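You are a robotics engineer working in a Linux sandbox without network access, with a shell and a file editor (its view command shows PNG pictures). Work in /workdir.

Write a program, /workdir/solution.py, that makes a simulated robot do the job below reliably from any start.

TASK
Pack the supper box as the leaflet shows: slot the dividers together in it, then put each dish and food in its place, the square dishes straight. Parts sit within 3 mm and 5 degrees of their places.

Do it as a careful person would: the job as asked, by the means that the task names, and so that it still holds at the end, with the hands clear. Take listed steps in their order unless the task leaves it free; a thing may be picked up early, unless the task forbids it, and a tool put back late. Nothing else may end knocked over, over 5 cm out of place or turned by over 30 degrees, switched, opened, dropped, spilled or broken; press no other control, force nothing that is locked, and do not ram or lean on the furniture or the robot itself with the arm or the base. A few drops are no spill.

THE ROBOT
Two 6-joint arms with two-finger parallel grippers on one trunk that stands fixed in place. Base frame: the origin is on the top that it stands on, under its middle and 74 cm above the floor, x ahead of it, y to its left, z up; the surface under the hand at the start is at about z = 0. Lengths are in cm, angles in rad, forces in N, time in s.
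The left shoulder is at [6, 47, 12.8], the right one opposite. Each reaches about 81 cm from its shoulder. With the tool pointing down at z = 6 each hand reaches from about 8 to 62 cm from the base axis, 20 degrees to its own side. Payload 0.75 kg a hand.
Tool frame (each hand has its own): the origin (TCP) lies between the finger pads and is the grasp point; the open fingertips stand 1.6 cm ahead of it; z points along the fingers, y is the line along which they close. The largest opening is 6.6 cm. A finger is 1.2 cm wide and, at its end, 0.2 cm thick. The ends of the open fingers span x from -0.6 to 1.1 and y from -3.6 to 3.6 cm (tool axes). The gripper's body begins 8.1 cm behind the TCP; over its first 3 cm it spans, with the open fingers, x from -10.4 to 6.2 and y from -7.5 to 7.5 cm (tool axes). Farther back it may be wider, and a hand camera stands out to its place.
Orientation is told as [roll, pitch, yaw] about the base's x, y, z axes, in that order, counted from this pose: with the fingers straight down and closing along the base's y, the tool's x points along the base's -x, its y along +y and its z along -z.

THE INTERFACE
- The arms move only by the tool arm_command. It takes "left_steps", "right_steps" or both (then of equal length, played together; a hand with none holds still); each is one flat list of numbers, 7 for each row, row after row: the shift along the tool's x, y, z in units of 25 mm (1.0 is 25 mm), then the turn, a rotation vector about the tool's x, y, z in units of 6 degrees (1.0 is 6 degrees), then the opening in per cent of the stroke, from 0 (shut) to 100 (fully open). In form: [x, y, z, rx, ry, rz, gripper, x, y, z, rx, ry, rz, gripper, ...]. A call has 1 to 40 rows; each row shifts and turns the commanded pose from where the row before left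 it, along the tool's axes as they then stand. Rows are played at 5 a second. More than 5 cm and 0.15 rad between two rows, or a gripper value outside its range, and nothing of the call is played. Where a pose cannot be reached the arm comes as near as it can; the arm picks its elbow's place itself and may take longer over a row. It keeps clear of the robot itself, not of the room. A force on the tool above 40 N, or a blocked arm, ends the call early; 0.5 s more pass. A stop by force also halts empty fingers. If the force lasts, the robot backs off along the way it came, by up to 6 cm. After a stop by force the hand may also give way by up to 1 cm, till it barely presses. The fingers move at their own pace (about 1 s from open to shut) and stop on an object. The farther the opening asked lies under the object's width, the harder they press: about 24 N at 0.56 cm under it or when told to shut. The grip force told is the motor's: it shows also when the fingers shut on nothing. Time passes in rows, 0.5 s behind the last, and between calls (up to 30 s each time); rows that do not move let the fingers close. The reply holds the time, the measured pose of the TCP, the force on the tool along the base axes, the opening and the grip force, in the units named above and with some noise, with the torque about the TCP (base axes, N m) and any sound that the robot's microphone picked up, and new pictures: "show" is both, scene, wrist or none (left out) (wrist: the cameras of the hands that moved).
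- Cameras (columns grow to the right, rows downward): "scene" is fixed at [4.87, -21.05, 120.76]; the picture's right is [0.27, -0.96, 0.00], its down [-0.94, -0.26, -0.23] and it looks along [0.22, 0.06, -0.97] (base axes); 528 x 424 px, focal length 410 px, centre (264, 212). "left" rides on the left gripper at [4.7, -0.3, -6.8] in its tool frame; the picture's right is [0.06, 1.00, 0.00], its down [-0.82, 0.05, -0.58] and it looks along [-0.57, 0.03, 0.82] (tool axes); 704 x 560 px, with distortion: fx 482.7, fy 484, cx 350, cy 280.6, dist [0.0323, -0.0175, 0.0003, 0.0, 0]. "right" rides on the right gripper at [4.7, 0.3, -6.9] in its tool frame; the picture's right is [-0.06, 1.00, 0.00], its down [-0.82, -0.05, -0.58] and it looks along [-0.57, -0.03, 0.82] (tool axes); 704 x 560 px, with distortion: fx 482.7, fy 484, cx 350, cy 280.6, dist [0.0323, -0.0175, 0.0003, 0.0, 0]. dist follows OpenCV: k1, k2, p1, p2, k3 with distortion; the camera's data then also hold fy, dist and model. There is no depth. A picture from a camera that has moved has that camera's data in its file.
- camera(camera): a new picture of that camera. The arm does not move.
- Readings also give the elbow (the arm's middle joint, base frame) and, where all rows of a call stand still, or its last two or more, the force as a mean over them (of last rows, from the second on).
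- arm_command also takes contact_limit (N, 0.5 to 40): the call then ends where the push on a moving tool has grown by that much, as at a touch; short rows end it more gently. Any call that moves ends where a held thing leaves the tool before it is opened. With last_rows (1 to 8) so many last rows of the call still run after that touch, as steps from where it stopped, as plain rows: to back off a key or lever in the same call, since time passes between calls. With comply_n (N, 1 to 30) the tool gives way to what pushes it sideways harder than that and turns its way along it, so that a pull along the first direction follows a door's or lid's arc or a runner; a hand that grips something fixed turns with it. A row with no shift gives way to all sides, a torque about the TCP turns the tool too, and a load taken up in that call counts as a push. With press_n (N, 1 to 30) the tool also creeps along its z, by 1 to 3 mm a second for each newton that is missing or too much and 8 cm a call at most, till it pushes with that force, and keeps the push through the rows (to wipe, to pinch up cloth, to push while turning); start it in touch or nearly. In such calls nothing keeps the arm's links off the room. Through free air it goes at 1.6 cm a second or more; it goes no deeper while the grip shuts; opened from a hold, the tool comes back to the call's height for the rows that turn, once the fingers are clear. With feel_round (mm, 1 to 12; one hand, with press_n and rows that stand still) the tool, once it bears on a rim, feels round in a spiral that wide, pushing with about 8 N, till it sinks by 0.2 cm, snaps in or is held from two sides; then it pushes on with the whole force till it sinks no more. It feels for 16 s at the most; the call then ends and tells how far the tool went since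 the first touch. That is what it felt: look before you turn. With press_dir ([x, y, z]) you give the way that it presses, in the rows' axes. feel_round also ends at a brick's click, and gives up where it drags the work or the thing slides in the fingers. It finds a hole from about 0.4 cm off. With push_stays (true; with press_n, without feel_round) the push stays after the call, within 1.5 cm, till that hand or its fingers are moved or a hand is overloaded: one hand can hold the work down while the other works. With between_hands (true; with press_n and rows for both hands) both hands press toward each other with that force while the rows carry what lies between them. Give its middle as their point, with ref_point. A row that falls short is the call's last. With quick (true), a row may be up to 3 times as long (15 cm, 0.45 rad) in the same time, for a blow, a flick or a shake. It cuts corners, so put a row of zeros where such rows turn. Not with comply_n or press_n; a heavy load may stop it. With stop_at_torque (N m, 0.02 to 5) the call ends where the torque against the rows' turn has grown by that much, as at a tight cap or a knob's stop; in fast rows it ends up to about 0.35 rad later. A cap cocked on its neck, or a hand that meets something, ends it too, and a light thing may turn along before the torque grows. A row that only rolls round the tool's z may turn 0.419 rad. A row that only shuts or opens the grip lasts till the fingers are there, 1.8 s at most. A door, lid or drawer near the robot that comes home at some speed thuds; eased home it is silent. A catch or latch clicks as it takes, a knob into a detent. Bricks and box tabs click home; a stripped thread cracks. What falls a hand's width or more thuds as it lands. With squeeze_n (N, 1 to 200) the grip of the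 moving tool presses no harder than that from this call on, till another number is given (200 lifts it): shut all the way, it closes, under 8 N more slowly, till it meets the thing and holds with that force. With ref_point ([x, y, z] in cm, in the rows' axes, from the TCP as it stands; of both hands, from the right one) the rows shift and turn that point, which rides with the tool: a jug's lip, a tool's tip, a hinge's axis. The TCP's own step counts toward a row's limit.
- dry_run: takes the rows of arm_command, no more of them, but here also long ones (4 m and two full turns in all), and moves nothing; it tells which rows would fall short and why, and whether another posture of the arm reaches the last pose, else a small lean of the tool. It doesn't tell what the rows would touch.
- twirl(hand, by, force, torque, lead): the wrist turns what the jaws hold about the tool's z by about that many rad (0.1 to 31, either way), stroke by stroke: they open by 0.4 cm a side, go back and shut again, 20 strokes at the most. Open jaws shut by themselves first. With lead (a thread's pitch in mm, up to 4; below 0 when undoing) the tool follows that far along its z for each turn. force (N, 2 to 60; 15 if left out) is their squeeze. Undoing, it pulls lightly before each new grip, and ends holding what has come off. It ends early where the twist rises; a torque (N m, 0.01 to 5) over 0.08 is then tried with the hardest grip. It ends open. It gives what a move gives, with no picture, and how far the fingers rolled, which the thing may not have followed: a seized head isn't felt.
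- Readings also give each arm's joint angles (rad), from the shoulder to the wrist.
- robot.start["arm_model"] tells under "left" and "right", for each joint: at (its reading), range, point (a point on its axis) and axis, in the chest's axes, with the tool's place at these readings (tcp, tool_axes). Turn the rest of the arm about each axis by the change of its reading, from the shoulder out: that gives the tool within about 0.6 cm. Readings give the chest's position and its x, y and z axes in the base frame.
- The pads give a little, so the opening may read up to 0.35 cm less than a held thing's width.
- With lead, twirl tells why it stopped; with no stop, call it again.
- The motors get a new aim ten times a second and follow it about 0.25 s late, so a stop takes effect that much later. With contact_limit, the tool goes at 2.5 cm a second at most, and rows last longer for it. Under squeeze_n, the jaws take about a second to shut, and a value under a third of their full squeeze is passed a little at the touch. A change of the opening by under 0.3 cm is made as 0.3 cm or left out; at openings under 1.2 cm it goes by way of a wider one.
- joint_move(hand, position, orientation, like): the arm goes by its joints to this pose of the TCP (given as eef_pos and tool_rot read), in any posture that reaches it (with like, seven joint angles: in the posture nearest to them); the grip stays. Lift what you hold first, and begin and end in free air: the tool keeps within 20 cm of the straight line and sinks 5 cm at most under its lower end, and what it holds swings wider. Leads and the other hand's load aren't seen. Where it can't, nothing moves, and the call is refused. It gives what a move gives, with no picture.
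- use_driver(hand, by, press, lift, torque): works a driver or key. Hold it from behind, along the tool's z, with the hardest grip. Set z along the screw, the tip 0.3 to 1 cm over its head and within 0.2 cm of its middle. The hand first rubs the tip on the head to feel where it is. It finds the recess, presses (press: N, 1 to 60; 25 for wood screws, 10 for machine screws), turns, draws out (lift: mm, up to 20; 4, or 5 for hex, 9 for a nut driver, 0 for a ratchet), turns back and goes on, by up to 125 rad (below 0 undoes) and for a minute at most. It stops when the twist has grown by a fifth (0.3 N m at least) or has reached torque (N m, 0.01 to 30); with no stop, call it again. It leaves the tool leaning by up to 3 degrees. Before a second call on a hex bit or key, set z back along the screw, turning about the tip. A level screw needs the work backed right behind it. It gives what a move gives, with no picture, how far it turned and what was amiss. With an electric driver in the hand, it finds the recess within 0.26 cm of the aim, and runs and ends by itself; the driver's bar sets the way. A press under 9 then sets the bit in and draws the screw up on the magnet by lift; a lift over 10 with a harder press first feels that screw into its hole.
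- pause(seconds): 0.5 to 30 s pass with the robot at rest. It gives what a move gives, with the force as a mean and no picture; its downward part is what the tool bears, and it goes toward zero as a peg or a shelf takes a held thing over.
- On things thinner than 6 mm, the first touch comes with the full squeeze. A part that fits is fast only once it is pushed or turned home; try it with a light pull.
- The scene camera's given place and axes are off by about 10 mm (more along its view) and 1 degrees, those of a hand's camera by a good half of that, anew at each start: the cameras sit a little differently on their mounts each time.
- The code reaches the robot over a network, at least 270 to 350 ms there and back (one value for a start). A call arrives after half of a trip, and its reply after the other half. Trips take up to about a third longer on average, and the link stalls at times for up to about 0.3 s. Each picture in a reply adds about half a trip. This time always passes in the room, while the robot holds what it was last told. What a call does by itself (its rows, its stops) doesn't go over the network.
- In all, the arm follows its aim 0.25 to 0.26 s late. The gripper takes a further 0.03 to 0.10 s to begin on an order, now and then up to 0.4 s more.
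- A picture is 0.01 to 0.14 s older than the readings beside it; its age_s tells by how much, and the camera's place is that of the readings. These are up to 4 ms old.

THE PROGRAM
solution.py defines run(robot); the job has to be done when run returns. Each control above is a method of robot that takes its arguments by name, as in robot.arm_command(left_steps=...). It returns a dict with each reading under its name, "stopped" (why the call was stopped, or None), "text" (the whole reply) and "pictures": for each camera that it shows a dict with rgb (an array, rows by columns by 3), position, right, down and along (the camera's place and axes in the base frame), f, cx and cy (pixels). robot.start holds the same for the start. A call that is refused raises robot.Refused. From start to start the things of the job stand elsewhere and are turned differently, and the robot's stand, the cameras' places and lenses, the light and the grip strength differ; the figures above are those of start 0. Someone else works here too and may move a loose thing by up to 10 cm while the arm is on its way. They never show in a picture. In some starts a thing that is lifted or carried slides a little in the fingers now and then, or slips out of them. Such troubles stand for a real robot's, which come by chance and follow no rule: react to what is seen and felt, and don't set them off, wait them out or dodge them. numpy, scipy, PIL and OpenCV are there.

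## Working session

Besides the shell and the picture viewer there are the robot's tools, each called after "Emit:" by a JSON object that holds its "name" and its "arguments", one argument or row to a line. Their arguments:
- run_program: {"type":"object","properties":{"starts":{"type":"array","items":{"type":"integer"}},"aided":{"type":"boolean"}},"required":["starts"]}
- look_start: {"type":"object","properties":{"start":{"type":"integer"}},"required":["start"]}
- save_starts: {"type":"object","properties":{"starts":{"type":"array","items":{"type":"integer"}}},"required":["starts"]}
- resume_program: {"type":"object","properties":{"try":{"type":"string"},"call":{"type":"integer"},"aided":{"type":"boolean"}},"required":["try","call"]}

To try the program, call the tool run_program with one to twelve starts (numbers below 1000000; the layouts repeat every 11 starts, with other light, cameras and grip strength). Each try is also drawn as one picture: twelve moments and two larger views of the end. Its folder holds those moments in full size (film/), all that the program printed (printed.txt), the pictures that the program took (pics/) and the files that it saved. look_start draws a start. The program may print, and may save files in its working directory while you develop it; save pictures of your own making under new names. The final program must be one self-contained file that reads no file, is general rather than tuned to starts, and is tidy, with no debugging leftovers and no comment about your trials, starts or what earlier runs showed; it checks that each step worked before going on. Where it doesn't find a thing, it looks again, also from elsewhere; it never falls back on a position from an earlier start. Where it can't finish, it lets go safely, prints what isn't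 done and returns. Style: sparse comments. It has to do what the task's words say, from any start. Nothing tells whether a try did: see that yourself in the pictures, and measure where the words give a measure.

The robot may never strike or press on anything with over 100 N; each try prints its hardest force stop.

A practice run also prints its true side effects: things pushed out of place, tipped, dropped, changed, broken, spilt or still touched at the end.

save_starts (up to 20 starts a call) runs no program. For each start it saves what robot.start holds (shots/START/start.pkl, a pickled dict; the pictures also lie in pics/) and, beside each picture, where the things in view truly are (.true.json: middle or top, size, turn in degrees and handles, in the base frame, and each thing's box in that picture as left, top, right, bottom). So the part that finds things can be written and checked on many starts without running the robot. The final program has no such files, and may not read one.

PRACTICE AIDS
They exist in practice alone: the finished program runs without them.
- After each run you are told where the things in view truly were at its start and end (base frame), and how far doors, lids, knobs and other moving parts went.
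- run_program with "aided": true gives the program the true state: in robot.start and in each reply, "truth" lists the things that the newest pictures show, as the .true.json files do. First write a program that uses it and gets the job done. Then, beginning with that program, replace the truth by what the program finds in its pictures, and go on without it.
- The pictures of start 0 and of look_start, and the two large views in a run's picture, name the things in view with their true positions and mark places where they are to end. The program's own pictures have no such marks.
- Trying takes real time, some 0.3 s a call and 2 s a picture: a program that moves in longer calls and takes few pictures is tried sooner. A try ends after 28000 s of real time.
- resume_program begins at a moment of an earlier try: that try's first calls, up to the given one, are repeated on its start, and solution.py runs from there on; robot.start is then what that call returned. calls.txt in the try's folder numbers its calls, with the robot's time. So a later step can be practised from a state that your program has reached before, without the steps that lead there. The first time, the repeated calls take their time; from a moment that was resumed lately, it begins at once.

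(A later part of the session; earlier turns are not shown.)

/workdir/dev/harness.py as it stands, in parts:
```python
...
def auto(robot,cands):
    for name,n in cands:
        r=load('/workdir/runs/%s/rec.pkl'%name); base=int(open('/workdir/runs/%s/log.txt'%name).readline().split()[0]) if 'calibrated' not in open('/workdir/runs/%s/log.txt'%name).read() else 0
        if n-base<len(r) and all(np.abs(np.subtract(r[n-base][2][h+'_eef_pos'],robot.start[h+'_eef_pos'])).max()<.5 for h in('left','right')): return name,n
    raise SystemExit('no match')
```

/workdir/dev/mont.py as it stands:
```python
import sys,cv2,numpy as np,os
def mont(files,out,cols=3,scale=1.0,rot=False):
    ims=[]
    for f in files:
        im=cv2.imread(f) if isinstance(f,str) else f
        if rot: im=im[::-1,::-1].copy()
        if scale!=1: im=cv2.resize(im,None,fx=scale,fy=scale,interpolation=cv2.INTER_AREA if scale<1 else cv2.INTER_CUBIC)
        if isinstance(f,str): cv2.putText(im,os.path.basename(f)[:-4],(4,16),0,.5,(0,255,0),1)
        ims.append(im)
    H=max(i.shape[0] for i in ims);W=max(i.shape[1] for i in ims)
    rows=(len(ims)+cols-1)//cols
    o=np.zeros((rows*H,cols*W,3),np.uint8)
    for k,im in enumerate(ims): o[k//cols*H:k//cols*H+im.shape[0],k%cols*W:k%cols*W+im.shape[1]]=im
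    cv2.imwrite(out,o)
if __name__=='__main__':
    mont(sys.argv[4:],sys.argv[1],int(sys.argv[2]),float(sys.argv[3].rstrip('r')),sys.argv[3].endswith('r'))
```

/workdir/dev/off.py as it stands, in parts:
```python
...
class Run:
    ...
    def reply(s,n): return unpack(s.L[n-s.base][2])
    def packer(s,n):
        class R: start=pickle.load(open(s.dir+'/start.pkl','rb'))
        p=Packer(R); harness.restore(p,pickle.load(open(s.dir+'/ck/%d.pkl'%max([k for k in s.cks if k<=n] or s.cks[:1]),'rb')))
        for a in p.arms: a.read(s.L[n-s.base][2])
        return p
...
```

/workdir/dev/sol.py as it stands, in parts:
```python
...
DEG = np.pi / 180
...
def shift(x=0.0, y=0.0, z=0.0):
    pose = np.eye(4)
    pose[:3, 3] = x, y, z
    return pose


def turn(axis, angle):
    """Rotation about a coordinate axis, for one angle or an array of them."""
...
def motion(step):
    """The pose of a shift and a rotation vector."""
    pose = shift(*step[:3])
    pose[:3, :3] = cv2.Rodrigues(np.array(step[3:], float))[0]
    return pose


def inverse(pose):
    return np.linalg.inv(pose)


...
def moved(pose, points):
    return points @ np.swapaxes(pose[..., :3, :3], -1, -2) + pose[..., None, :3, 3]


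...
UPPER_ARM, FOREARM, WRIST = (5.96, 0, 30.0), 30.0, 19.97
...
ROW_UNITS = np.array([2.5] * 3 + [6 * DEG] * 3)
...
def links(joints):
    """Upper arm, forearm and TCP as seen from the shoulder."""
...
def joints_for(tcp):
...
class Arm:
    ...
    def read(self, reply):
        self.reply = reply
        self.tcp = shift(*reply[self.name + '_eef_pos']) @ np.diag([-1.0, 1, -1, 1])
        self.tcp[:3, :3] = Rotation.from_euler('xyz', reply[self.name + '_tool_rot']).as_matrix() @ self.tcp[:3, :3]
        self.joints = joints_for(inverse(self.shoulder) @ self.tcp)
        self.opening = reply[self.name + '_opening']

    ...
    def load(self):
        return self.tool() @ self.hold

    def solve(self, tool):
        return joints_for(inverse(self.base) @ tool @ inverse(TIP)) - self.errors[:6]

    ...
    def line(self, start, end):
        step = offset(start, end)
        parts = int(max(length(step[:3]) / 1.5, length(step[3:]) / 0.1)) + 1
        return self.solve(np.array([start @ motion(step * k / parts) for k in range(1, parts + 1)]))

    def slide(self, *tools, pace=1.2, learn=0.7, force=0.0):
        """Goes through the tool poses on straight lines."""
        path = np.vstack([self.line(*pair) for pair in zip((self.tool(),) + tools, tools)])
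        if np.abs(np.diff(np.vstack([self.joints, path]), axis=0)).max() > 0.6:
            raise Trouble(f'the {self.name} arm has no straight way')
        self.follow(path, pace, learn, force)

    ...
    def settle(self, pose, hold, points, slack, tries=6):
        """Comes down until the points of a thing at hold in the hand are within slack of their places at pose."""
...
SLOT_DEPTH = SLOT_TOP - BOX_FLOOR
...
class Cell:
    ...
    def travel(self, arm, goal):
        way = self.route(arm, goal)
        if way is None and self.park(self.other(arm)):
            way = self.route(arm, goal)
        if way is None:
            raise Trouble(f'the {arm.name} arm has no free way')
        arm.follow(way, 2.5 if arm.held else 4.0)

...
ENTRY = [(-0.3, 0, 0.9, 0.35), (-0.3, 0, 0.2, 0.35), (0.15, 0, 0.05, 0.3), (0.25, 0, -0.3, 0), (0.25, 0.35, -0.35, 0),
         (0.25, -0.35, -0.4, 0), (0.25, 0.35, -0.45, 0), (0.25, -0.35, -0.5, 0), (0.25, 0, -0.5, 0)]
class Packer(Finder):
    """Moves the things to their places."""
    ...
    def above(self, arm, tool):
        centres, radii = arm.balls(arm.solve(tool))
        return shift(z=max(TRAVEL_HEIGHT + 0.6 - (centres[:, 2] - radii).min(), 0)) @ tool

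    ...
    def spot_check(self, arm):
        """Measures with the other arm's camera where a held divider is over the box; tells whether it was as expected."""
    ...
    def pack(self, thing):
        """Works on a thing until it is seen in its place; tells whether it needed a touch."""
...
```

View /workdir/w/v1.jpg

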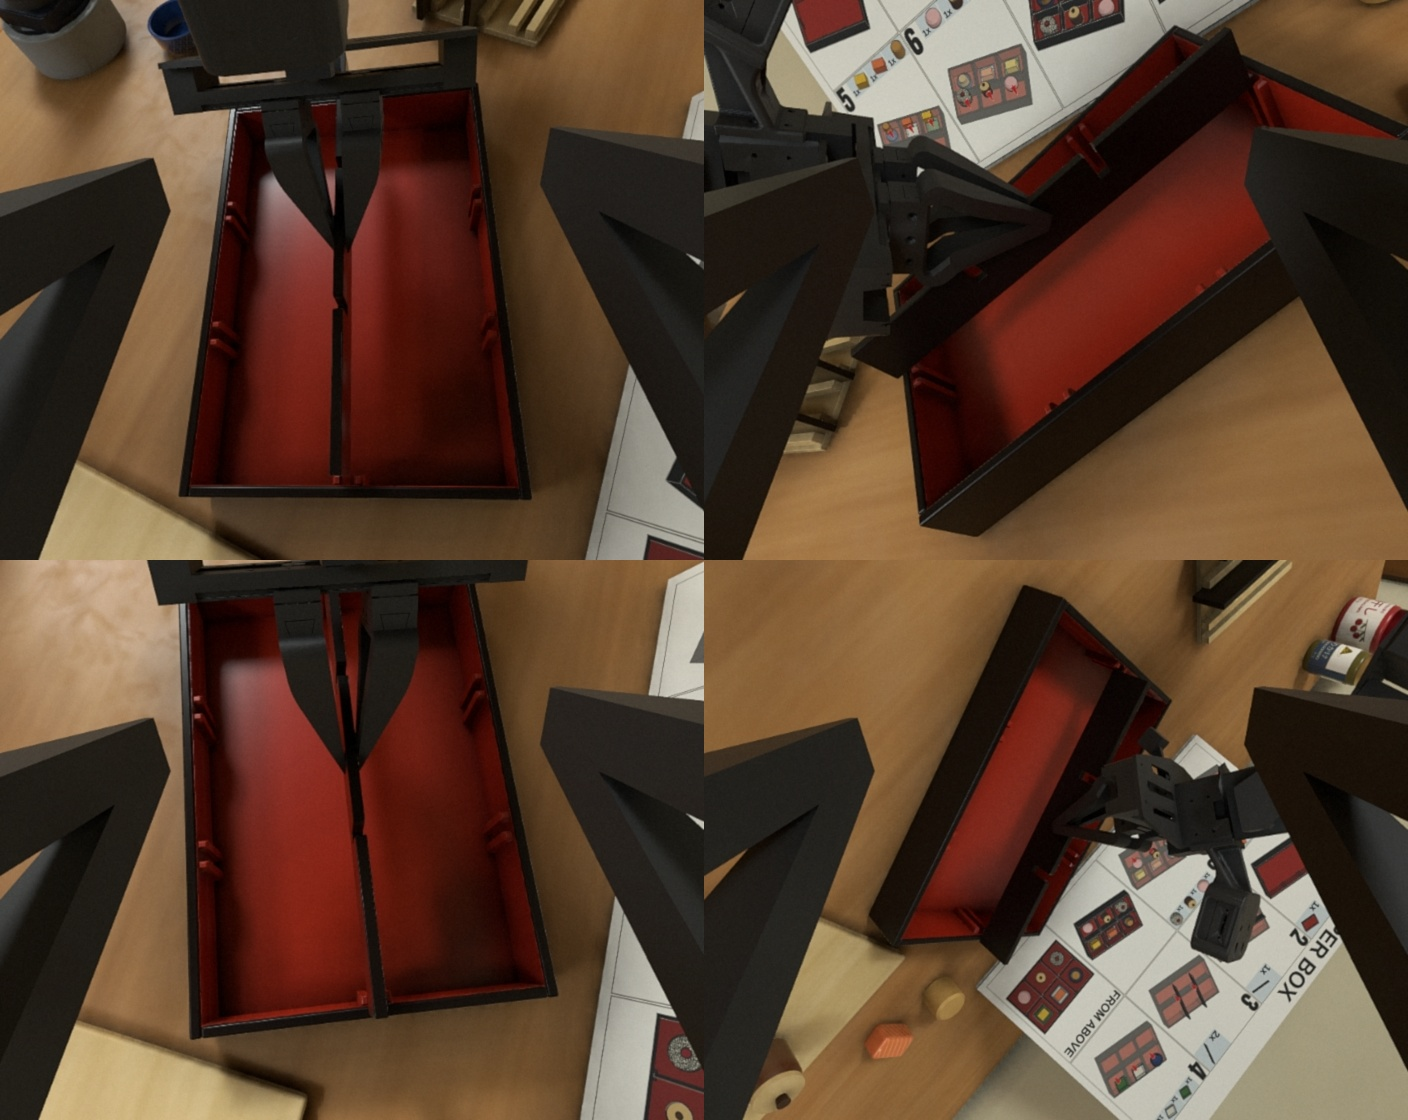

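```bash
cd /workdir; for s in 44 45 47 50 51; do grep -n " deliver " runs/029_start$s/log.txt | cut -c1-80 | head -3; done; cat > dev/x3.py <<'E'
import sol; from sol import *
def insert(self, arm, place):
    note=sol.note
    thing, outward = arm.held, np.sign((place - arm.shoulder)[:2, 3] @ place[:2, 0])
    hover, *entry = [place @ shift(outward * along, across, SLOT_DEPTH + height) @ turn(Y, outward * dip / thing.ends[1, 0])
                     for along, across, height, dip in ENTRY]
    self.travel(arm, arm.solve(self.above(arm, hover @ inverse(arm.hold))))
    arm.slide(shift(z=1.2) @ hover @ inverse(arm.hold))
    for k in range(6):
        agreed = self.spot_check(arm)
        arm.settle(hover, arm.hold, thing.ends, [0.07, 0.06, 0.1])
        if k and agreed:
            break
    E=lambda p:(moved(inverse(place) @ p, thing.ends) - thing.ends)
    note('X hover',outward,E(hover),E(arm.load()))
    for e in entry[:5]:
        arm.slide(e @ inverse(arm.hold), learn=0, pace=0.25)
        a=E(arm.load()); f=arm.reply[arm.name + '_ft_force']; h=arm.hold
        self.spot_check(arm)
        note('X want',E(e),'read',a,'seen',E(arm.load()),f); arm.hold=h
    raise KeyboardInterrupt
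def body(p):
    Packer.insert=insert
    try: p.pack(p.things[0])
    except KeyboardInterrupt: pass
E
```

```text
23:107 t300 r321 deliver long divider left 1.05 4.90
23:107 t300 r298 deliver long divider left 0.41 7.44
24:109 t296 r317 deliver long divider left 1.19 3.06
23:105 t299 r313 deliver long divider left 0.14 6.32
24:108 t304 r322 deliver long divider left 0.21 6.43
```

```bash
cd /workdir; cat > solution.py <<'E'
import sys; sys.path.insert(0,'/workdir/dev'); import harness,x3
def run(robot): harness.go(robot,resume=harness.auto(robot,[('029_start44',107),('029_start45',107),('029_start47',109),('029_start51',108)]),body=x3.body)
E
ls runs/029_start44/ck | sort -n | head -5
```

```text
94.pkl
99.pkl
107.pkl
137.pkl
142.pkl
```

Emit:
{"name": "resume_program", "arguments": {
  "try": "029_start44",
  "call": 107,
  "aided": true
}}

```text
start 44: the program ran to its end; ended at 418 s after 43 calls; force stops 0; side effects: sb long is still touched; picture: runs/030_start44/film.png
truly, at the start (base frame, cm): lacquer supper box middle [37.7, -15.2, 2.2], turned -67.0 degrees; long divider middle [43.4, 18.2, 2.4], turned -99.0 degrees; short divider middle [34.5, 19.6, 2.4], turned -99.0 degrees; short divider middle [38.9, 18.9, 2.4], turned -99.0 degrees; little blue bowl middle [11.2, 3.5, 1.3], turned -157.0 degrees; square white dish middle [3.3, 16.6, 0.9], turned 41.0 degrees; square green dish middle [17.5, 17.6, 0.9], turned -172.0 degrees; simmered radish round middle [49.9, -35.9, 1.6], turned -104.0 degrees; grilled salmon piece middle [47.9, -42.1, 1.2], turned 10.0 degrees; rolled omelette slice middle [29.3, -63.6, 1.2], turned 0.0 degrees; moulded rice cake middle [20.5, -58.0, 1.9], turned 84.0 degrees; lidded soy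 pot middle [35.1, -45.0, 3.7], turned 158.0 degrees; pink bean sweet middle [42.5, -61.2, 1.6], turned -164.0 degrees; food board middle [32.4, -46.0, 0.6], turned -90.0 degrees; pickled plums jar middle [68.9, 44.0, 4.3], turned -78.0 degrees; rice seasoning jar middle [67.7, 35.0, 4.8], turned -96.0 degrees
truly, at the end (base frame, cm): lacquer supper box middle [37.7, -15.2, 2.2], turned -67.0 degrees; long divider middle [37.6, -15.6, 6.2], turned -67.0 degrees; short divider middle [34.3, 19.6, 2.4], turned -99.0 degrees; short divider middle [38.8, 18.9, 2.4], turned -99.0 degrees; little blue bowl middle [11.2, 3.5, 1.3], turned -157.0 degrees; square white dish middle [3.3, 16.6, 0.9], turned 41.0 degrees; square green dish middle [17.5, 17.6, 0.9], turned -172.0 degrees; simmered radish round middle [49.9, -35.9, 1.6], turned -104.0 degrees; grilled salmon piece middle [47.9, -42.1, 1.2], turned 10.0 degrees; rolled omelette slice middle [29.3, -63.6, 1.2], turned 0.0 degrees; moulded rice cake middle [20.5, -58.0, 1.9], turned 84.0 degrees; lidded soy pot middle [35.1, -45.0, 3.7], turned 158.0 degrees; pink bean sweet middle [42.5, -61.2, 1.6], turned -164.0 degrees; leaflet middle [65.6, -13.1, 13.3], turned -90.0 degrees; food board middle [32.4, -46.0, 0.6], turned -90.0 degrees; divider rack middle [38.8, 18.9, 0.8], turned -99.0 degrees
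```

```bash
cd /workdir; grep " X \|CRASH" $(ls -d runs/* | tail -1)/log.txt | cut -c1-220
```

```text
125 t354 r48 X hover 1.00 [[-0.34 -0. 4.85] [-0.35 -0. 4.15]] [[-0.36 -0.06 4.91] [-0.37 -0.04 4.24]]
130 t368 r61 X want [[-0.34 -0. 4.15] [-0.35 -0. 3.45]] read [[-0.21 0.07 4.58] [-0.22 0.08 4.18]] seen [[-0.36 0.05 4.49] [-0.37 0.14 3.85]] 2.20 -2.50 1.00
135 t377 r71 X want [[ 0.11 -0. 3.95] [ 0.11 -0. 3.35]] read [[ 0.29 0.06 4.66] [ 0.29 -0.02 4.46]] seen [[0.24 0.02 4.81] [0.24 0.06 4.51]] -1.50 3.60 0.60
140 t392 r87 X want [[ 0.25 -0. 3.3 ] [ 0.25 -0. 3.3 ]] read [[0.28 0.08 3.51] [0.28 0.14 3.44]] seen [[0.35 0.04 3.85] [0.35 0.14 4.13]] 4.50 -8.60 -0.20
145 t406 r101 X want [[0.25 0.35 3.25] [0.25 0.35 3.25]] read [[0.2 0.5 3.85] [0.2 0.53 3.94]] seen [[0.33 0.57 4.14] [0.32 0.52 4.66]] -1.40 0.70 -1.20
150 t418 r113 X want [[ 0.25 -0.35 3.2 ] [ 0.25 -0.35 3.2 ]] read [[ 0.38 -0.09 3.75] [ 0.38 -0.06 4.09]] seen [[ 0.32 -0.23 3.66] [ 0.32 -0.13 4.13]] -0.90 1.60 0.60
```

```bash
cd /workdir; grep " watch " runs/030_start44/log.txt | cut -c1-200; python3 - <<'E'
exec(open('/workdir/dev/off.py').read())
R=Run('030_start44'); p=R.packer(107); a=p.arms[0]
np.set_printoptions(precision=2,suppress=True,linewidth=200)
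aim=a.aim
for k in range(1,len(R.L)):
    nm,kw,r=R.L[k][:3]
    st=kw.get('left_steps')
    if st:
        for row in np.reshape(st,(-1,7)): aim=aim@motion(row[:6]*ROW_UNITS)
    a.read(r); q=joints_for(inverse(a.shoulder)@aim)
    if k>11: print(107+k,'L%d'%(len(st)//7) if st else '  ',r['time_s'],np.array(r['left_eef_pos']),'q',a.joints/DEG,'aim-q',(q-a.joints)/DEG,r['left_ft_force'])
E
```

```text
113 t319 r19 watch long divider 0.97 True <37.56 -14.73 7.83 y-66.9 t2.3> [-0.05 0.04 -0.11] [-0.07 0.12 0.03] TRUE d[-0.03 -0.07 -0.03] y0.0 t2
123 t349 r44 watch long divider 0.96 True <37.48 -14.79 6.53 y-66.9 t2.0> [-0.01 -0.03 -0.11] [-0.05 0.18 -0.11] TRUE d[-0.1 -0.06 -0.03] y0.0 t2
130 t368 r61 watch long divider 0.78 True <37.54 -14.80 6.57 y-66.7 t1.4> [-0.13 0.02 -0.21] [0.12 0.53 0.18] TRUE d[ 0. -0.07 -0.07] y-0.2 t1
135 t377 r71 watch long divider 0.79 True <37.71 -15.35 7.06 y-66.8 t0.7> [-0.05 0.02 0.1 ] [0.12 0.22 0.26] TRUE d[ 0.06 -0.06 -0.06] y-0.1 t0
140 t392 r87 watch long divider 0.96 True <37.79 -15.40 6.39 y-66.7 t0.6> [ 0.04 -0.01 0.51] [-0.07 -0.74 0.09] TRUE d[-0.11 -0.07 0.01] y-0.2 t1
145 t406 r101 watch long divider 0.79 False <38.19 -15.18 6.80 y-67.0 t1.1> [0.1 0.03 0.51] [-0.02 -0.89 -0.19] TRUE d[-0. -0.12 0. ] y0.1 t1
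150 t418 r113 watch long divider 0.82 True <37.53 -15.47 6.30 y-66.7 t1.0> [-0.06 -0.1 -0.02] [-0.03 -0.28 0.15] TRUE d[ 0.08 0.03 -0.1 ] y-0.2 t1
119 L6 331.2 [ 37.28 -15.13   8.5 ] q [-62.43  50.47  46.27  -4.31  43.31   7.8 ] aim-q [-0.08 -1.25  0.87 -0.74 -0.67  0.26] [2.1, -3.9, -0.2]
120    338.3 [ 37.25 -15.08   8.36] q [-62.47  50.51  46.38  -4.1   43.38   7.58] aim-q [-0.03 -1.28  0.76 -0.95 -0.74  0.48] [1.0, -2.9, -0.3]
121    339.4 [ 37.25 -15.08   8.35] q [-62.47  50.51  46.39  -4.1   43.37   7.58] aim-q [-0.03 -1.28  0.75 -0.94 -0.72  0.48] [1.3, -1.6, 0.4]
122    348.1 [ 37.24 -15.05   8.27] q [-62.44  50.54  46.44  -4.25  43.41   7.77] aim-q [-0.07 -1.31  0.7  -0.79 -0.77  0.29] [1.3, -1.2, 0.5]
123    349.2 [ 37.24 -15.05   8.27] q [-62.44  50.54  46.44  -4.25  43.41   7.77] aim-q [-0.07 -1.31  0.7  -0.79 -0.77  0.29] [0.2, -1.7, -0.8]
124 L6 351.6 [ 37.03 -15.26   8.46] q [-62.75  50.42  46.47  -3.87  43.05   7.85] aim-q [-0.09 -1.48  0.88 -0.89 -0.67  0.02] [2.8, -4.3, -1.0]
125 L6 353.7 [ 37.2  -15.18   8.95] q [-62.59  49.91  46.71  -3.91  42.88   7.5 ] aim-q [ 0.15 -1.21  0.68 -0.86 -0.55  0.18] [1.7, -3.8, 0.6]
126 L3 355.1 [ 37.36 -15.23   8.76] q [-62.45  49.93  47.28  -4.2   41.73   7.84] aim-q [ 0.03 -0.88  0.83 -0.63 -0.43 -0.01] [2.2, -2.5, 1.0]
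127    362.8 [ 37.36 -15.15   8.4 ] q [-62.45  50.06  47.61  -4.07  41.55   7.68] aim-q [ 0.03 -1.01  0.5  -0.76 -0.26  0.14] [0.1, -1.1, 0.6]
128    363.9 [ 37.36 -15.14   8.37] q [-62.41  50.14  47.46  -4.25  41.75   7.85] aim-q [-0.02 -1.09  0.65 -0.57 -0.46 -0.03] [0.9, -1.0, 0.0]
129    366.5 [ 37.35 -15.12   8.33] q [-62.41  50.08  47.64  -4.26  41.62   7.86] aim-q [-0.02 -1.03  0.47 -0.56 -0.33 -0.04] [0.4, -0.2, -0.4]
130    367.6 [ 37.35 -15.11   8.32] q [-62.4   50.06  47.71  -4.27  41.58   7.88] aim-q [-0.02 -1.01  0.4  -0.56 -0.29 -0.05] [1.1, -0.9, 0.2]
131 L4 369.7 [ 37.48 -15.7    8.94] q [-62.56  51.09  44.92  -4.05  42.52   7.88] aim-q [-0.16 -0.7   0.23 -0.53 -0.37 -0.27] [-1.5, 3.6, 0.6]
132    372.1 [ 37.5  -15.7    8.92] q [-62.56  51.12  44.89  -4.    42.51   7.8 ] aim-q [-0.16 -0.74  0.25 -0.58 -0.36 -0.19] [-0.7, 1.7, 0.2]
133    373.1 [ 37.5 -15.7   8.9] q [-62.56  51.13  44.91  -4.    42.48   7.8 ] aim-q [-0.16 -0.74  0.23 -0.57 -0.33 -0.2 ] [-0.5, 1.4, 0.9]
134    375.6 [ 37.47 -15.67   8.84] q [-62.59  51.1   45.03  -3.9   42.5    7.67] aim-q [-0.13 -0.72  0.11 -0.67 -0.34 -0.06] [0.0, 1.9, 0.5]
135    376.6 [ 37.47 -15.67   8.82] q [-62.59  51.11  45.05  -3.9   42.46   7.68] aim-q [-0.13 -0.72  0.09 -0.67 -0.31 -0.07] [-1.0, 1.2, 0.0]
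136 L4 378.8 [ 37.54 -15.64   7.86] q [-62.6   51.19  46.93  -3.69  40.08   7.58] aim-q [-0.09 -2.84  1.45 -1.46 -1.24  0.52] [4.5, -8.6, -0.2]
137    381.6 [ 37.51 -15.6    7.93] q [-62.61  51.    47.15  -3.68  40.04   7.57] aim-q [-0.09 -2.65  1.23 -1.46 -1.2   0.53] [3.7, -6.6, -0.9]
138    382.7 [ 37.51 -15.6    7.96] q [-62.61  50.99  47.12  -3.68  40.08   7.56] aim-q [-0.09 -2.64  1.26 -1.47 -1.25  0.53] [3.6, -5.6, -0.9]
139    391.1 [ 37.48 -15.61   8.16] q [-62.63  50.72  47.35  -3.7   39.89   7.55] aim-q [-0.06 -2.37  1.03 -1.45 -1.06  0.55] [1.9, -3.8, -1.3]
140    392.2 [ 37.48 -15.61   8.19] q [-62.63  50.71  47.32  -3.69  39.94   7.55] aim-q [-0.06 -2.36  1.06 -1.45 -1.1   0.55] [1.8, -4.2, -0.7]
141 L3 394.1 [ 37.89 -15.38   8.28] q [-62.13  50.55  47.5   -4.33  39.85   8.4 ] aim-q [ 0.05 -2.08  0.76 -1.16 -0.98  0.22] [-1.4, 0.7, -1.2]
142    401.1 [ 37.9  -15.42   8.49] q [-62.05  50.49  47.28  -4.81  39.99   8.9 ] aim-q [-0.03 -2.02  0.97 -0.68 -1.12 -0.27] [0.0, -2.0, -1.3]
143    402.2 [ 37.9  -15.42   8.51] q [-62.05  50.48  47.26  -4.81  40.02   8.89] aim-q [-0.03 -2.01  0.99 -0.68 -1.15 -0.27] [0.7, -1.2, -1.0]
144    405.2 [ 37.92 -15.44   8.57] q [-62.07  50.45  47.25  -4.7   39.94   8.71] aim-q [-0.01 -1.99  1.   -0.79 -1.06 -0.08] [-0.2, -1.2, -1.0]
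145    406.3 [ 37.92 -15.44   8.59] q [-62.07  50.44  47.23  -4.7   39.97   8.7 ] aim-q [-0.01 -1.98  1.03 -0.79 -1.1  -0.08] [1.4, -1.8, -0.8]
146 L9 409.3 [ 37.4  -15.74   8.31] q [-62.7   50.48  47.81  -3.98  39.07   7.67] aim-q [-0.34 -0.76  0.83 -0.64 -0.48 -0.19] [-0.9, 1.6, 0.6]
147    411.9 [ 37.37 -15.75   8.21] q [-62.73  50.51  47.95  -3.96  38.9    7.64] aim-q [-0.31 -0.79  0.7  -0.66 -0.32 -0.16] [0.1, 1.7, 1.3]
148    412.9 [ 37.36 -15.75   8.18] q [-62.76  50.58  47.81  -3.84  39.07   7.48] aim-q [-0.29 -0.87  0.84 -0.77 -0.49 -0.01] [-0.6, 0.6, 1.6]
149    416.8 [ 37.34 -15.73   8.06] q [-62.75  50.64  47.89  -3.89  39.06   7.58] aim-q [-0.29 -0.92  0.76 -0.72 -0.47 -0.1 ] [0.5, 0.7, -0.2]
150    417.9 [ 37.33 -15.73   8.03] q [-62.76  50.64  47.95  -3.89  39.     7.57] aim-q [-0.28 -0.92  0.7  -0.73 -0.41 -0.09] [0.4, -0.1, 0.7]
```

```bash
cd /workdir; cat > w/fr0.py <<'E'
exec(open('/workdir/dev/off.py').read())
out={}
for d in sorted(glob.glob('runs/029_start*'))+['runs/022_start26']:
    R=Run(os.path.basename(d)); p=R.packer(R.cks[0])
    for a in p.arms:
        a.read(R.L[0][2]); aim=a.tcp; D=[]
        for k in range(1,len(R.L)):
            nm,kw,r=R.L[k][:3]; st=kw.get(a.name+'_steps'); A=[aim]
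            if not isinstance(r,dict): continue
            for row in np.reshape(st or [],(-1,7)): A.append(A[-1]@motion(row[:6]*ROW_UNITS))
            aim=A[-1]; a.read(r); bad=bool(st) and (bool(r['stopped']) or 'out of reach' in r['text'])
            if bad: aim=a.tcp
            D.append(dict(k=k,t=r['time_s'],q=a.joints,A=joints_for(inverse(a.shoulder)@np.array(A)),bad=bad,f=r[a.name+'_ft_force'],op=a.opening,z=a.tcp[2,3]))
        out[d[-11:],a.name]=D
pickle.dump(out,open('w/fr.pkl','wb'))
E
python3 w/fr0.py; cat > w/fr1.py <<'E'
exec(open('/workdir/dev/off.py').read())
out=pickle.load(open('w/fr.pkl','rb'))
def grav(q):
    e=1e-5*np.eye(6); J=np.vstack([q,q+e]); u,f,t=links(J)
    h=np.stack([(u@shift(*UPPER_ARM))[:,2,3],(f@shift(z=FOREARM))[:,2,3],t[:,2,3],(t@shift(x=10))[:,2,3]-t[:,2,3]],1)
    return (h[1:]-h[0])/1e-5/50
def samples(D,j):
    S=[]
    for a,b in zip(D,D[1:]):
        if b['bad'] or len(b['A'])<3 or b['z']<10: continue
        dA=np.diff(b['A'][:,j]); w=np.sign(dA[-1]); n=len(dA)
        while n and dA[n-1]*w>=0: n-=1
        if abs(dA[n:].sum())>4*DEG: S.append((b['q'],w,(b['A'][-1,j]-b['q'][j])/DEG,abs(dA[-1])/DEG,b['k']))
    return S
if __name__=='__main__':
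  for key in list(out)[:int(sys.argv[1])]:
    s=''
    for j in range(6):
        S=samples(out[key],j); G=np.array([grav(x[0])[j] for x in S]); w=np.array([x[1] for x in S]); y=np.array([x[2] for x in S]); v=np.array([x[3] for x in S])
        res=[]
        for X in (np.c_[w*0+1,w],np.c_[w*0+1,w,G],np.c_[w*0+1,w,G,G*w[:,None]],np.c_[w*0+1,w,G,G*w[:,None],v*w]):
            c=np.linalg.lstsq(X,y,rcond=1e-4)[0]; res.append(np.std(y-X@c))
            if len(res)==1: c0=c
        s+=' | %d %.2f±%.2f '%(len(S),*c0)+'/'.join('%02d'%(100*r) for r in res)
    print(key[0][-2:],key[1][0],s)
E
python3 w/fr1.py 24
```

```text
44 l  | 22 0.07±-0.01 31/31/31/30 | 25 -0.48±0.43 44/22/18/18 | 25 -0.24±0.49 40/40/36/36 | 26 -0.75±0.29 47/43/43/42 | 22 0.04±0.25 27/27/26/26 | 26 0.25±0.13 37/35/31/31
44 r  | 68 -0.19±0.08 31/31/31/26 | 68 -0.71±0.49 56/38/35/35 | 70 0.22±0.27 54/52/51/50 | 71 0.48±0.17 44/42/42/42 | 70 -0.04±0.18 34/32/31/30 | 66 -0.24±0.23 37/36/36/36
45 l  | 69 -0.25±-0.12 44/44/44/44 | 68 -0.18±0.43 48/35/32/32 | 65 -0.26±0.28 67/62/61/61 | 71 0.40±0.15 60/57/52/50 | 67 0.12±0.28 41/34/33/33 | 71 -0.45±0.32 60/60/59/59
45 r  | 58 0.49±-0.41 68/68/68/67 | 57 0.13±0.42 50/47/44/42 | 55 -0.38±0.53 63/63/60/59 | 50 -0.48±0.48 61/60/56/56 | 37 -0.13±0.26 42/39/37/31 | 58 0.64±0.07 80/79/77/75
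46 l  | 35 -0.38±-0.23 62/62/62/60 | 36 0.06±0.62 43/30/28/27 | 37 -0.59±0.55 44/43/41/39 | 35 0.20±0.21 88/78/75/70 | 32 0.10±0.25 38/35/35/32 | 34 -0.47±0.36 71/71/66/66
46 r  | 81 -0.14±-0.07 48/48/48/46 | 80 -0.16±0.42 44/36/33/33 | 83 -0.38±0.56 42/40/39/39 | 79 0.29±0.20 47/46/45/45 | 81 0.08±0.30 38/36/36/34 | 79 -0.28±0.12 59/58/58/57
47 l  | 20 0.45±-0.07 31/31/31/31 | 22 -0.50±0.46 43/27/20/17 | 21 -0.55±0.47 42/32/31/31 | 22 -1.10±0.31 41/41/37/37 | 20 -0.00±0.25 29/28/24/24 | 21 0.33±0.27 22/22/22/19
47 r  | 87 -0.11±0.02 24/24/24/24 | 85 -0.34±0.45 30/22/19/19 | 81 -0.33±0.56 38/35/34/33 | 81 0.23±0.27 31/29/29/26 | 78 0.01±0.22 22/22/22/20 | 84 -0.05±0.23 30/29/29/29
48 l  | 26 -0.22±-0.23 46/46/46/43 | 21 0.02±0.43 35/24/20/20 | 26 -0.26±0.39 32/28/23/23 | 26 0.15±-0.14 54/49/42/36 | 22 -0.25±0.24 32/32/31/29 | 26 -0.29±0.04 52/52/52/52
48 r  | 77 -0.25±-0.03 42/42/42/42 | 80 -0.40±0.47 39/34/32/31 | 74 -0.16±0.38 43/41/41/41 | 76 0.22±0.07 62/53/52/51 | 76 0.11±0.23 31/31/31/31 | 77 -0.23±0.18 59/53/51/50
49 l  | 53 0.28±-0.06 25/25/25/24 | 54 -0.29±0.46 69/43/34/33 | 55 -0.36±0.49 52/48/45/45 | 54 -0.85±0.39 55/55/54/53 | 52 0.16±0.24 42/39/38/38 | 52 0.28±0.12 46/40/40/40
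49 r  | 128 -0.24±0.09 38/38/38/37 | 137 -0.37±0.44 42/30/27/27 | 125 0.01±0.44 40/40/37/36 | 127 0.33±0.23 36/34/32/31 | 130 -0.11±0.23 26/25/25/24 | 130 -0.12±0.23 44/44/44/43
50 l  | 29 -0.13±-0.04 26/26/26/24 | 31 -0.27±0.46 55/30/29/29 | 28 0.13±0.36 83/80/78/78 | 32 0.15±0.25 57/52/51/51 | 30 -0.27±0.22 46/45/41/41 | 30 -0.02±0.18 51/50/50/50
50 r  | 67 0.12±-0.23 63/63/63/58 | 70 0.03±0.58 49/40/35/35 | 68 -0.26±0.47 55/54/54/52 | 66 -0.17±0.08 60/59/56/56 | 68 -0.28±0.15 46/44/43/43 | 69 0.13±0.33 69/69/67/67
51 l  | 21 -0.30±-0.36 52/52/52/51 | 23 0.16±0.40 50/41/37/34 | 21 -0.63±0.40 50/50/46/37 | 23 0.42±-0.07 113/108/106/105 | 15 0.07±0.37 35/31/25/25 | 23 -0.45±0.42 102/94/87/85
51 r  | 73 -0.17±-0.04 39/39/39/39 | 71 -0.07±0.44 39/29/27/25 | 75 -0.21±0.40 44/43/43/42 | 80 0.19±0.14 43/41/41/39 | 76 -0.09±0.24 29/27/27/26 | 76 0.00±0.34 37/37/37/36
52 l  | 218 0.02±-0.08 49/49/49/48 | 207 -0.22±0.46 51/36/33/32 | 219 0.21±0.38 67/63/62/62 | 212 0.19±0.21 50/48/48/46 | 202 -0.40±0.24 40/39/38/38 | 216 0.21±0.20 45/45/45/45
52 r  | 136 0.12±-0.27 62/62/62/58 | 139 0.22±0.40 43/39/35/34 | 144 -0.67±0.54 67/67/66/64 | 139 -0.40±0.04 87/76/69/66 | 132 0.08±0.19 39/38/37/36 | 132 0.03±0.38 73/69/68/66
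53 l  | 75 0.23±-0.02 32/32/32/31 | 78 -0.41±0.55 61/52/46/45 | 75 0.21±0.33 61/60/58/57 | 73 -0.27±0.17 44/42/39/35 | 67 -0.35±0.29 44/43/43/41 | 78 0.30±0.24 47/47/46/46
53 r  | 32 0.31±-0.17 44/44/44/43 | 28 -0.01±0.46 34/27/20/20 | 31 -0.50±0.64 41/38/38/38 | 32 -0.53±0.12 57/55/52/46 | 25 0.02±0.27 37/37/36/36 | 33 0.34±0.27 58/58/57/57
54 l  | 23 -0.23±-0.08 51/51/51/51 | 23 0.10±0.40 34/20/18/18 | 23 -0.33±0.39 39/35/30/28 | 25 0.28±0.05 87/80/77/77 | 18 -0.14±0.40 36/33/29/25 | 22 -0.22±0.38 57/56/56/56
54 r  | 76 -0.04±0.08 32/32/32/32 | 71 -0.39±0.44 49/43/40/40 | 75 -0.09±0.28 56/54/53/53 | 75 0.09±0.19 38/35/33/32 | 71 0.11±0.24 38/36/36/32 | 75 -0.02±0.21 51/50/50/50
26 l  | 63 -0.39±-0.45 66/66/66/63 | 65 0.24±0.47 35/26/23/23 | 66 -0.47±0.40 36/31/30/30 | 60 0.32±-0.06 90/86/79/78 | 61 0.09±0.31 39/32/31/30 | 66 -0.44±0.29 84/84/84/72
26 r  | 124 0.09±-0.01 29/29/29/29 | 142 -0.43±0.53 48/36/31/31 | 133 0.05±0.40 61/61/61/61 | 133 0.09±0.23 46/41/41/41 | 141 -0.16±0.26 37/36/35/35 | 129 -0.17±0.22 41/41/41/41
```

```bash
cd /workdir; cat > w/fr2.py <<'E'
exec(open('/workdir/w/fr1.py').read().split("if __name__")[0])
from scipy.optimize import least_squares
for key in list(out)[:int(sys.argv[1])]:
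    D=out[key]; stop=next((i for i,d in enumerate(D) if d['bad']),len(D)); D=D[:stop]
    S=[samples(D,j) for j in range(6)]; byk={d['k']:d for d in D}
    A=[np.array([byk[x[4]]['A'][-1] for x in s]) for s in S]; Q=[np.array([x[0] for x in s]) for s in S]; W=[np.array([x[1] for x in s]) for s in S]
    G=[np.array([grav(x[0])[j] for x in s]) for j,s in enumerate(S)]; T=[links(a)[2] for a in A]; T0=links(D[0]['A'][0])[2]
    def res(e,mode,full=False):
        E=T0@motion(e*[1,1,1,DEG,DEG,DEG])@inverse(T0); R=[];C=[]
        for j in range(6):
            y=(joints_for(E@T[j])-Q[j])[:,j]/DEG; w=W[j]
            X=np.c_[w] if mode==0 else np.c_[w,G[j][:,2]] if mode==1 else np.c_[w,G[j][:,2],np.abs(G[j][:,2])*w]
            c=np.linalg.lstsq(X,y,rcond=1e-4)[0]; R.append(y-X@c); C.append(c)
        return (R,C) if full else np.concatenate(R)
    for mode in (1,2):
        e=least_squares(res,np.zeros(6),args=(mode,),loss='soft_l1',f_scale=.1).x; R,C=res(e,mode,True)
        print(key[0][-2:],key[1][0],mode,e,' | '.join('%s %02d'%(' '.join('%.2f'%x for x in c[:1+2*(j in(1,2,4))]),100*np.std(r)) for j,(c,r) in enumerate(zip(C,R))))
    r=Run('029_start'+key[0][-2:]).L[0][2]; print('    start',r[key[1]+'_eef_pos'],r[key[1]+'_tool_rot'])
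E
python3 w/fr2.py 8
```

```text
44 l 1 [-0.01  0.07 -0.54 -0.   -0.89 -0.08] 0.07 17 | 0.60 0.89 26 | 0.61 0.70 34 | 0.27 28 | 0.21 -0.39 21 | 0.14 33
44 l 2 [-0.01  0.06 -0.54 -0.01 -0.88 -0.08] 0.07 17 | 0.14 0.96 0.56 23 | 0.39 0.73 0.33 33 | 0.32 28 | 0.28 -0.34 -0.46 21 | 0.14 33
    start [39.56, 46.97, 23.34] [0.002, 0.016, -0.005]
44 r 1 [-0.12  0.09 -0.38  0.03 -0.93  0.08] 0.10 22 | 0.57 1.08 34 | 0.45 0.47 44 | 0.31 22 | 0.20 0.97 28 | 0.30 31
44 r 2 [-0.12  0.09 -0.38  0.03 -0.92  0.06] 0.10 22 | -0.05 1.14 0.87 31 | 0.20 0.50 0.43 44 | 0.33 22 | 0.20 0.93 0.05 28 | 0.30 31
    start [34.73, -42.71, 23.92] [-0.001, 0.01, 0.002]
45 l 1 [-0.03  0.02 -0.69  0.87 -0.74 -0.05] 0.09 26 | 0.54 1.00 37 | 0.40 0.43 64 | 0.32 23 | 0.29 -0.03 31 | 0.29 36
45 l 2 [-0.02  0.02 -0.67  0.86 -0.71 -0.03] 0.08 26 | 0.08 1.04 0.59 35 | 0.44 0.41 -0.07 63 | 0.29 23 | 0.14 -0.41 1.46 29 | 0.29 36
    start [33.06, 12.24, 21.67] [0.014, 0.009, -0.005]
45 r 1 [ 0.22 -0.19 -0.69 -0.84 -0.54 -0.01] 0.07 43 | 0.50 0.94 40 | 0.47 0.23 60 | 0.42 43 | 0.28 0.43 38 | 0.28 59
45 r 2 [ 0.21 -0.19 -0.66 -0.84 -0.49 -0.07] 0.06 42 | -0.32 1.08 1.07 36 | -0.09 0.31 0.88 60 | 0.32 39 | 0.24 0.40 0.24 38 | 0.27 55
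    start [32.27, -14.29, 25.38] [-0.012, 0.009, 0.007]
46 l 1 [-0.06  0.2  -0.9   1.17 -0.63 -0.15] 0.12 21 | 0.68 1.05 35 | 0.54 0.42 38 | 0.42 27 | 0.23 0.75 30 | 0.25 31
46 l 2 [-0.07  0.19 -0.91  1.18 -0.64 -0.16] 0.12 21 | -0.03 1.12 0.85 31 | 0.56 0.46 -0.02 38 | 0.43 27 | 0.13 0.59 0.88 29 | 0.25 31
    start [28.76, 1.97, 21.52] [0.015, 0.009, -0.007]
46 r 1 [ 0.17 -0.06 -0.28 -0.32 -0.74  0.1 ] 0.13 30 | 0.43 0.79 34 | 0.61 0.63 44 | 0.36 23 | 0.26 0.75 28 | 0.21 37
46 r 2 [ 0.17 -0.07 -0.29 -0.33 -0.74  0.09] 0.14 30 | 0.14 0.84 0.49 33 | 0.50 0.63 0.19 44 | 0.38 23 | 0.29 1.27 -0.74 28 | 0.21 37
    start [30.14, -29.06, 34.26] [-0.008, 0.011, 0.0]
47 l 1 [-0.04  0.07 -0.65 -0.42 -1.03 -0.01] 0.09 10 | 0.63 0.96 22 | 0.44 0.65 23 | 0.23 21 | 0.16 0.68 21 | 0.16 22
47 l 2 [-0.05  0.06 -0.63 -0.42 -1.01 -0.  ] 0.08 10 | 0.21 1.00 0.52 18 | 0.34 0.63 0.14 23 | 0.20 20 | 0.09 0.82 0.55 21 | 0.15 21
    start [40.04, 59.44, 19.94] [-0.009, 0.03, 0.004]
47 r 1 [ 0.03 -0.05 -0.22 -0.11 -0.56 -0.09] 0.15 16 | 0.52 0.87 23 | 0.50 0.81 26 | 0.30 15 | 0.21 0.89 17 | 0.24 22
47 r 2 [ 0.03 -0.05 -0.22 -0.12 -0.55 -0.09] 0.15 16 | 0.17 0.94 0.57 20 | 0.68 0.82 -0.35 26 | 0.28 15 | 0.23 0.97 -0.25 17 | 0.24 22
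    start [30.26, -35.63, 30.37] [-0.005, 0.011, 0.001]
```

```bash
cd /workdir; cat > w/fr3.py <<'E'
exec(open('/workdir/w/fr1.py').read().split("if __name__")[0])
from scipy.optimize import least_squares
import matplotlib; matplotlib.use('Agg'); import matplotlib.pyplot as plt
fig,ax=plt.subplots(4,6,figsize=(18,11))
for i,key in enumerate([('029_start45','right'),('029_start52','left')]):
    D=out[key]; stop=next((i for i,d in enumerate(D) if d['bad']),len(D)); D=D[:stop]
    S=[samples(D,j) for j in range(6)]; byk={d['k']:d for d in D}
    A=[np.array([byk[x[4]]['A'][-1] for x in s]) for s in S]; Q=[np.array([x[0] for x in s]) for s in S]; W=[np.array([x[1] for x in s]) for s in S]
    G=[np.array([grav(x[0])[j] for x in s]) for j,s in enumerate(S)]; T=[links(a)[2] for a in A]; T0=links(D[0]['A'][0])[2]
    def res(e,mode,full=False):
        E=T0@motion(e*[1,1,1,DEG,DEG,DEG])@inverse(T0); R=[];C=[]
        for j in range(6):
            y=(joints_for(E@T[j])-Q[j])[:,j]/DEG; w=W[j]; X=np.c_[w,G[j][:,2]]
            c=np.linalg.lstsq(X,y,rcond=1e-4)[0]; R.append(y-X@c); C.append(y)
        return (R,C) if full else np.concatenate(R)
    e=least_squares(res,np.zeros(6),args=(1,),loss='soft_l1',f_scale=.1).x; R,Y=res(e,1,True)
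    for j in range(6):
        ax[2*i,j].scatter([x[4] for x in S[j]],Y[j],c=W[j],cmap='bwr',s=14); ax[2*i+1,j].scatter(Q[j][:,j]/DEG,Y[j],c=W[j],cmap='bwr',s=14); ax[2*i,j].set_title('j%d vs call / vs q'%j)
plt.tight_layout(); plt.savefig('w/v1.png',dpi=75)
E
python3 w/fr3.py 2>&1 | tail -3
```

```text
    import matplotlib; matplotlib.use('Agg'); import matplotlib.pyplot as plt
    ^^^^^^^^^^^^^^^^^
ModuleNotFoundError: No module named 'matplotlib'
```

View /workdir/w/v1.png

```text
The path /workdir/w/v1.png does not exist. Please provide a valid path.
```

```bash
cd /workdir; cat > dev/plot.py <<'E'
import numpy as np,cv2
def scat(x,y,c=None,title='',size=(240,200)):
    W,H=size; im=np.full((H,W,3),255,np.uint8); x=np.array(x,float); y=np.array(y,float)
    x0,x1,y0,y1=x.min(),x.max()+1e-9,min(y.min(),0),max(y.max(),0)+1e-9
    P=lambda a,b:(int(8+(a-x0)/(x1-x0)*(W-16)),int(H-8-(b-y0)/(y1-y0)*(H-30)))
    cv2.line(im,P(x0,0),P(x1,0),(180,180,180)); cv2.rectangle(im,(0,0),(W-1,H-1),(0,0,0))
    for i,(a,b) in enumerate(zip(x,y)): cv2.circle(im,P(a,b),2,(0,0,255) if c is None or c[i]>0 else (255,0,0),-1)
    cv2.putText(im,'%s x%.3g..%.3g y%.2g..%.2g'%(title,x0,x1,y0,y1),(3,13),0,.36,(0,0,0)); return im
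def sheet(rows,f): cv2.imwrite(f,np.vstack([np.hstack(r) for r in rows]))
E
python3 - <<'E'
s=open('w/fr3.py').read()
s=s.replace("import matplotlib; matplotlib.use('Agg'); import matplotlib.pyplot as plt\nfig,ax=plt.subplots(4,6,figsize=(18,11))","from plot import *; rows=[]")
s=s[:s.index("    for j in range(6):\n        ax[")]+"    rows+=[[scat([x[4] for x in S[j]],Y[j],W[j],'j%d call'%j) for j in range(6)],[scat(Q[j][:,j]/DEG,Y[j],W[j],'j%d q'%j) for j in range(6)]]\nsheet(rows,'w/v1.png')\n"
open('w/fr3.py','w').write(s)
E
python3 w/fr3.py 2>&1 | tail -3
```

```text
(no output)
```

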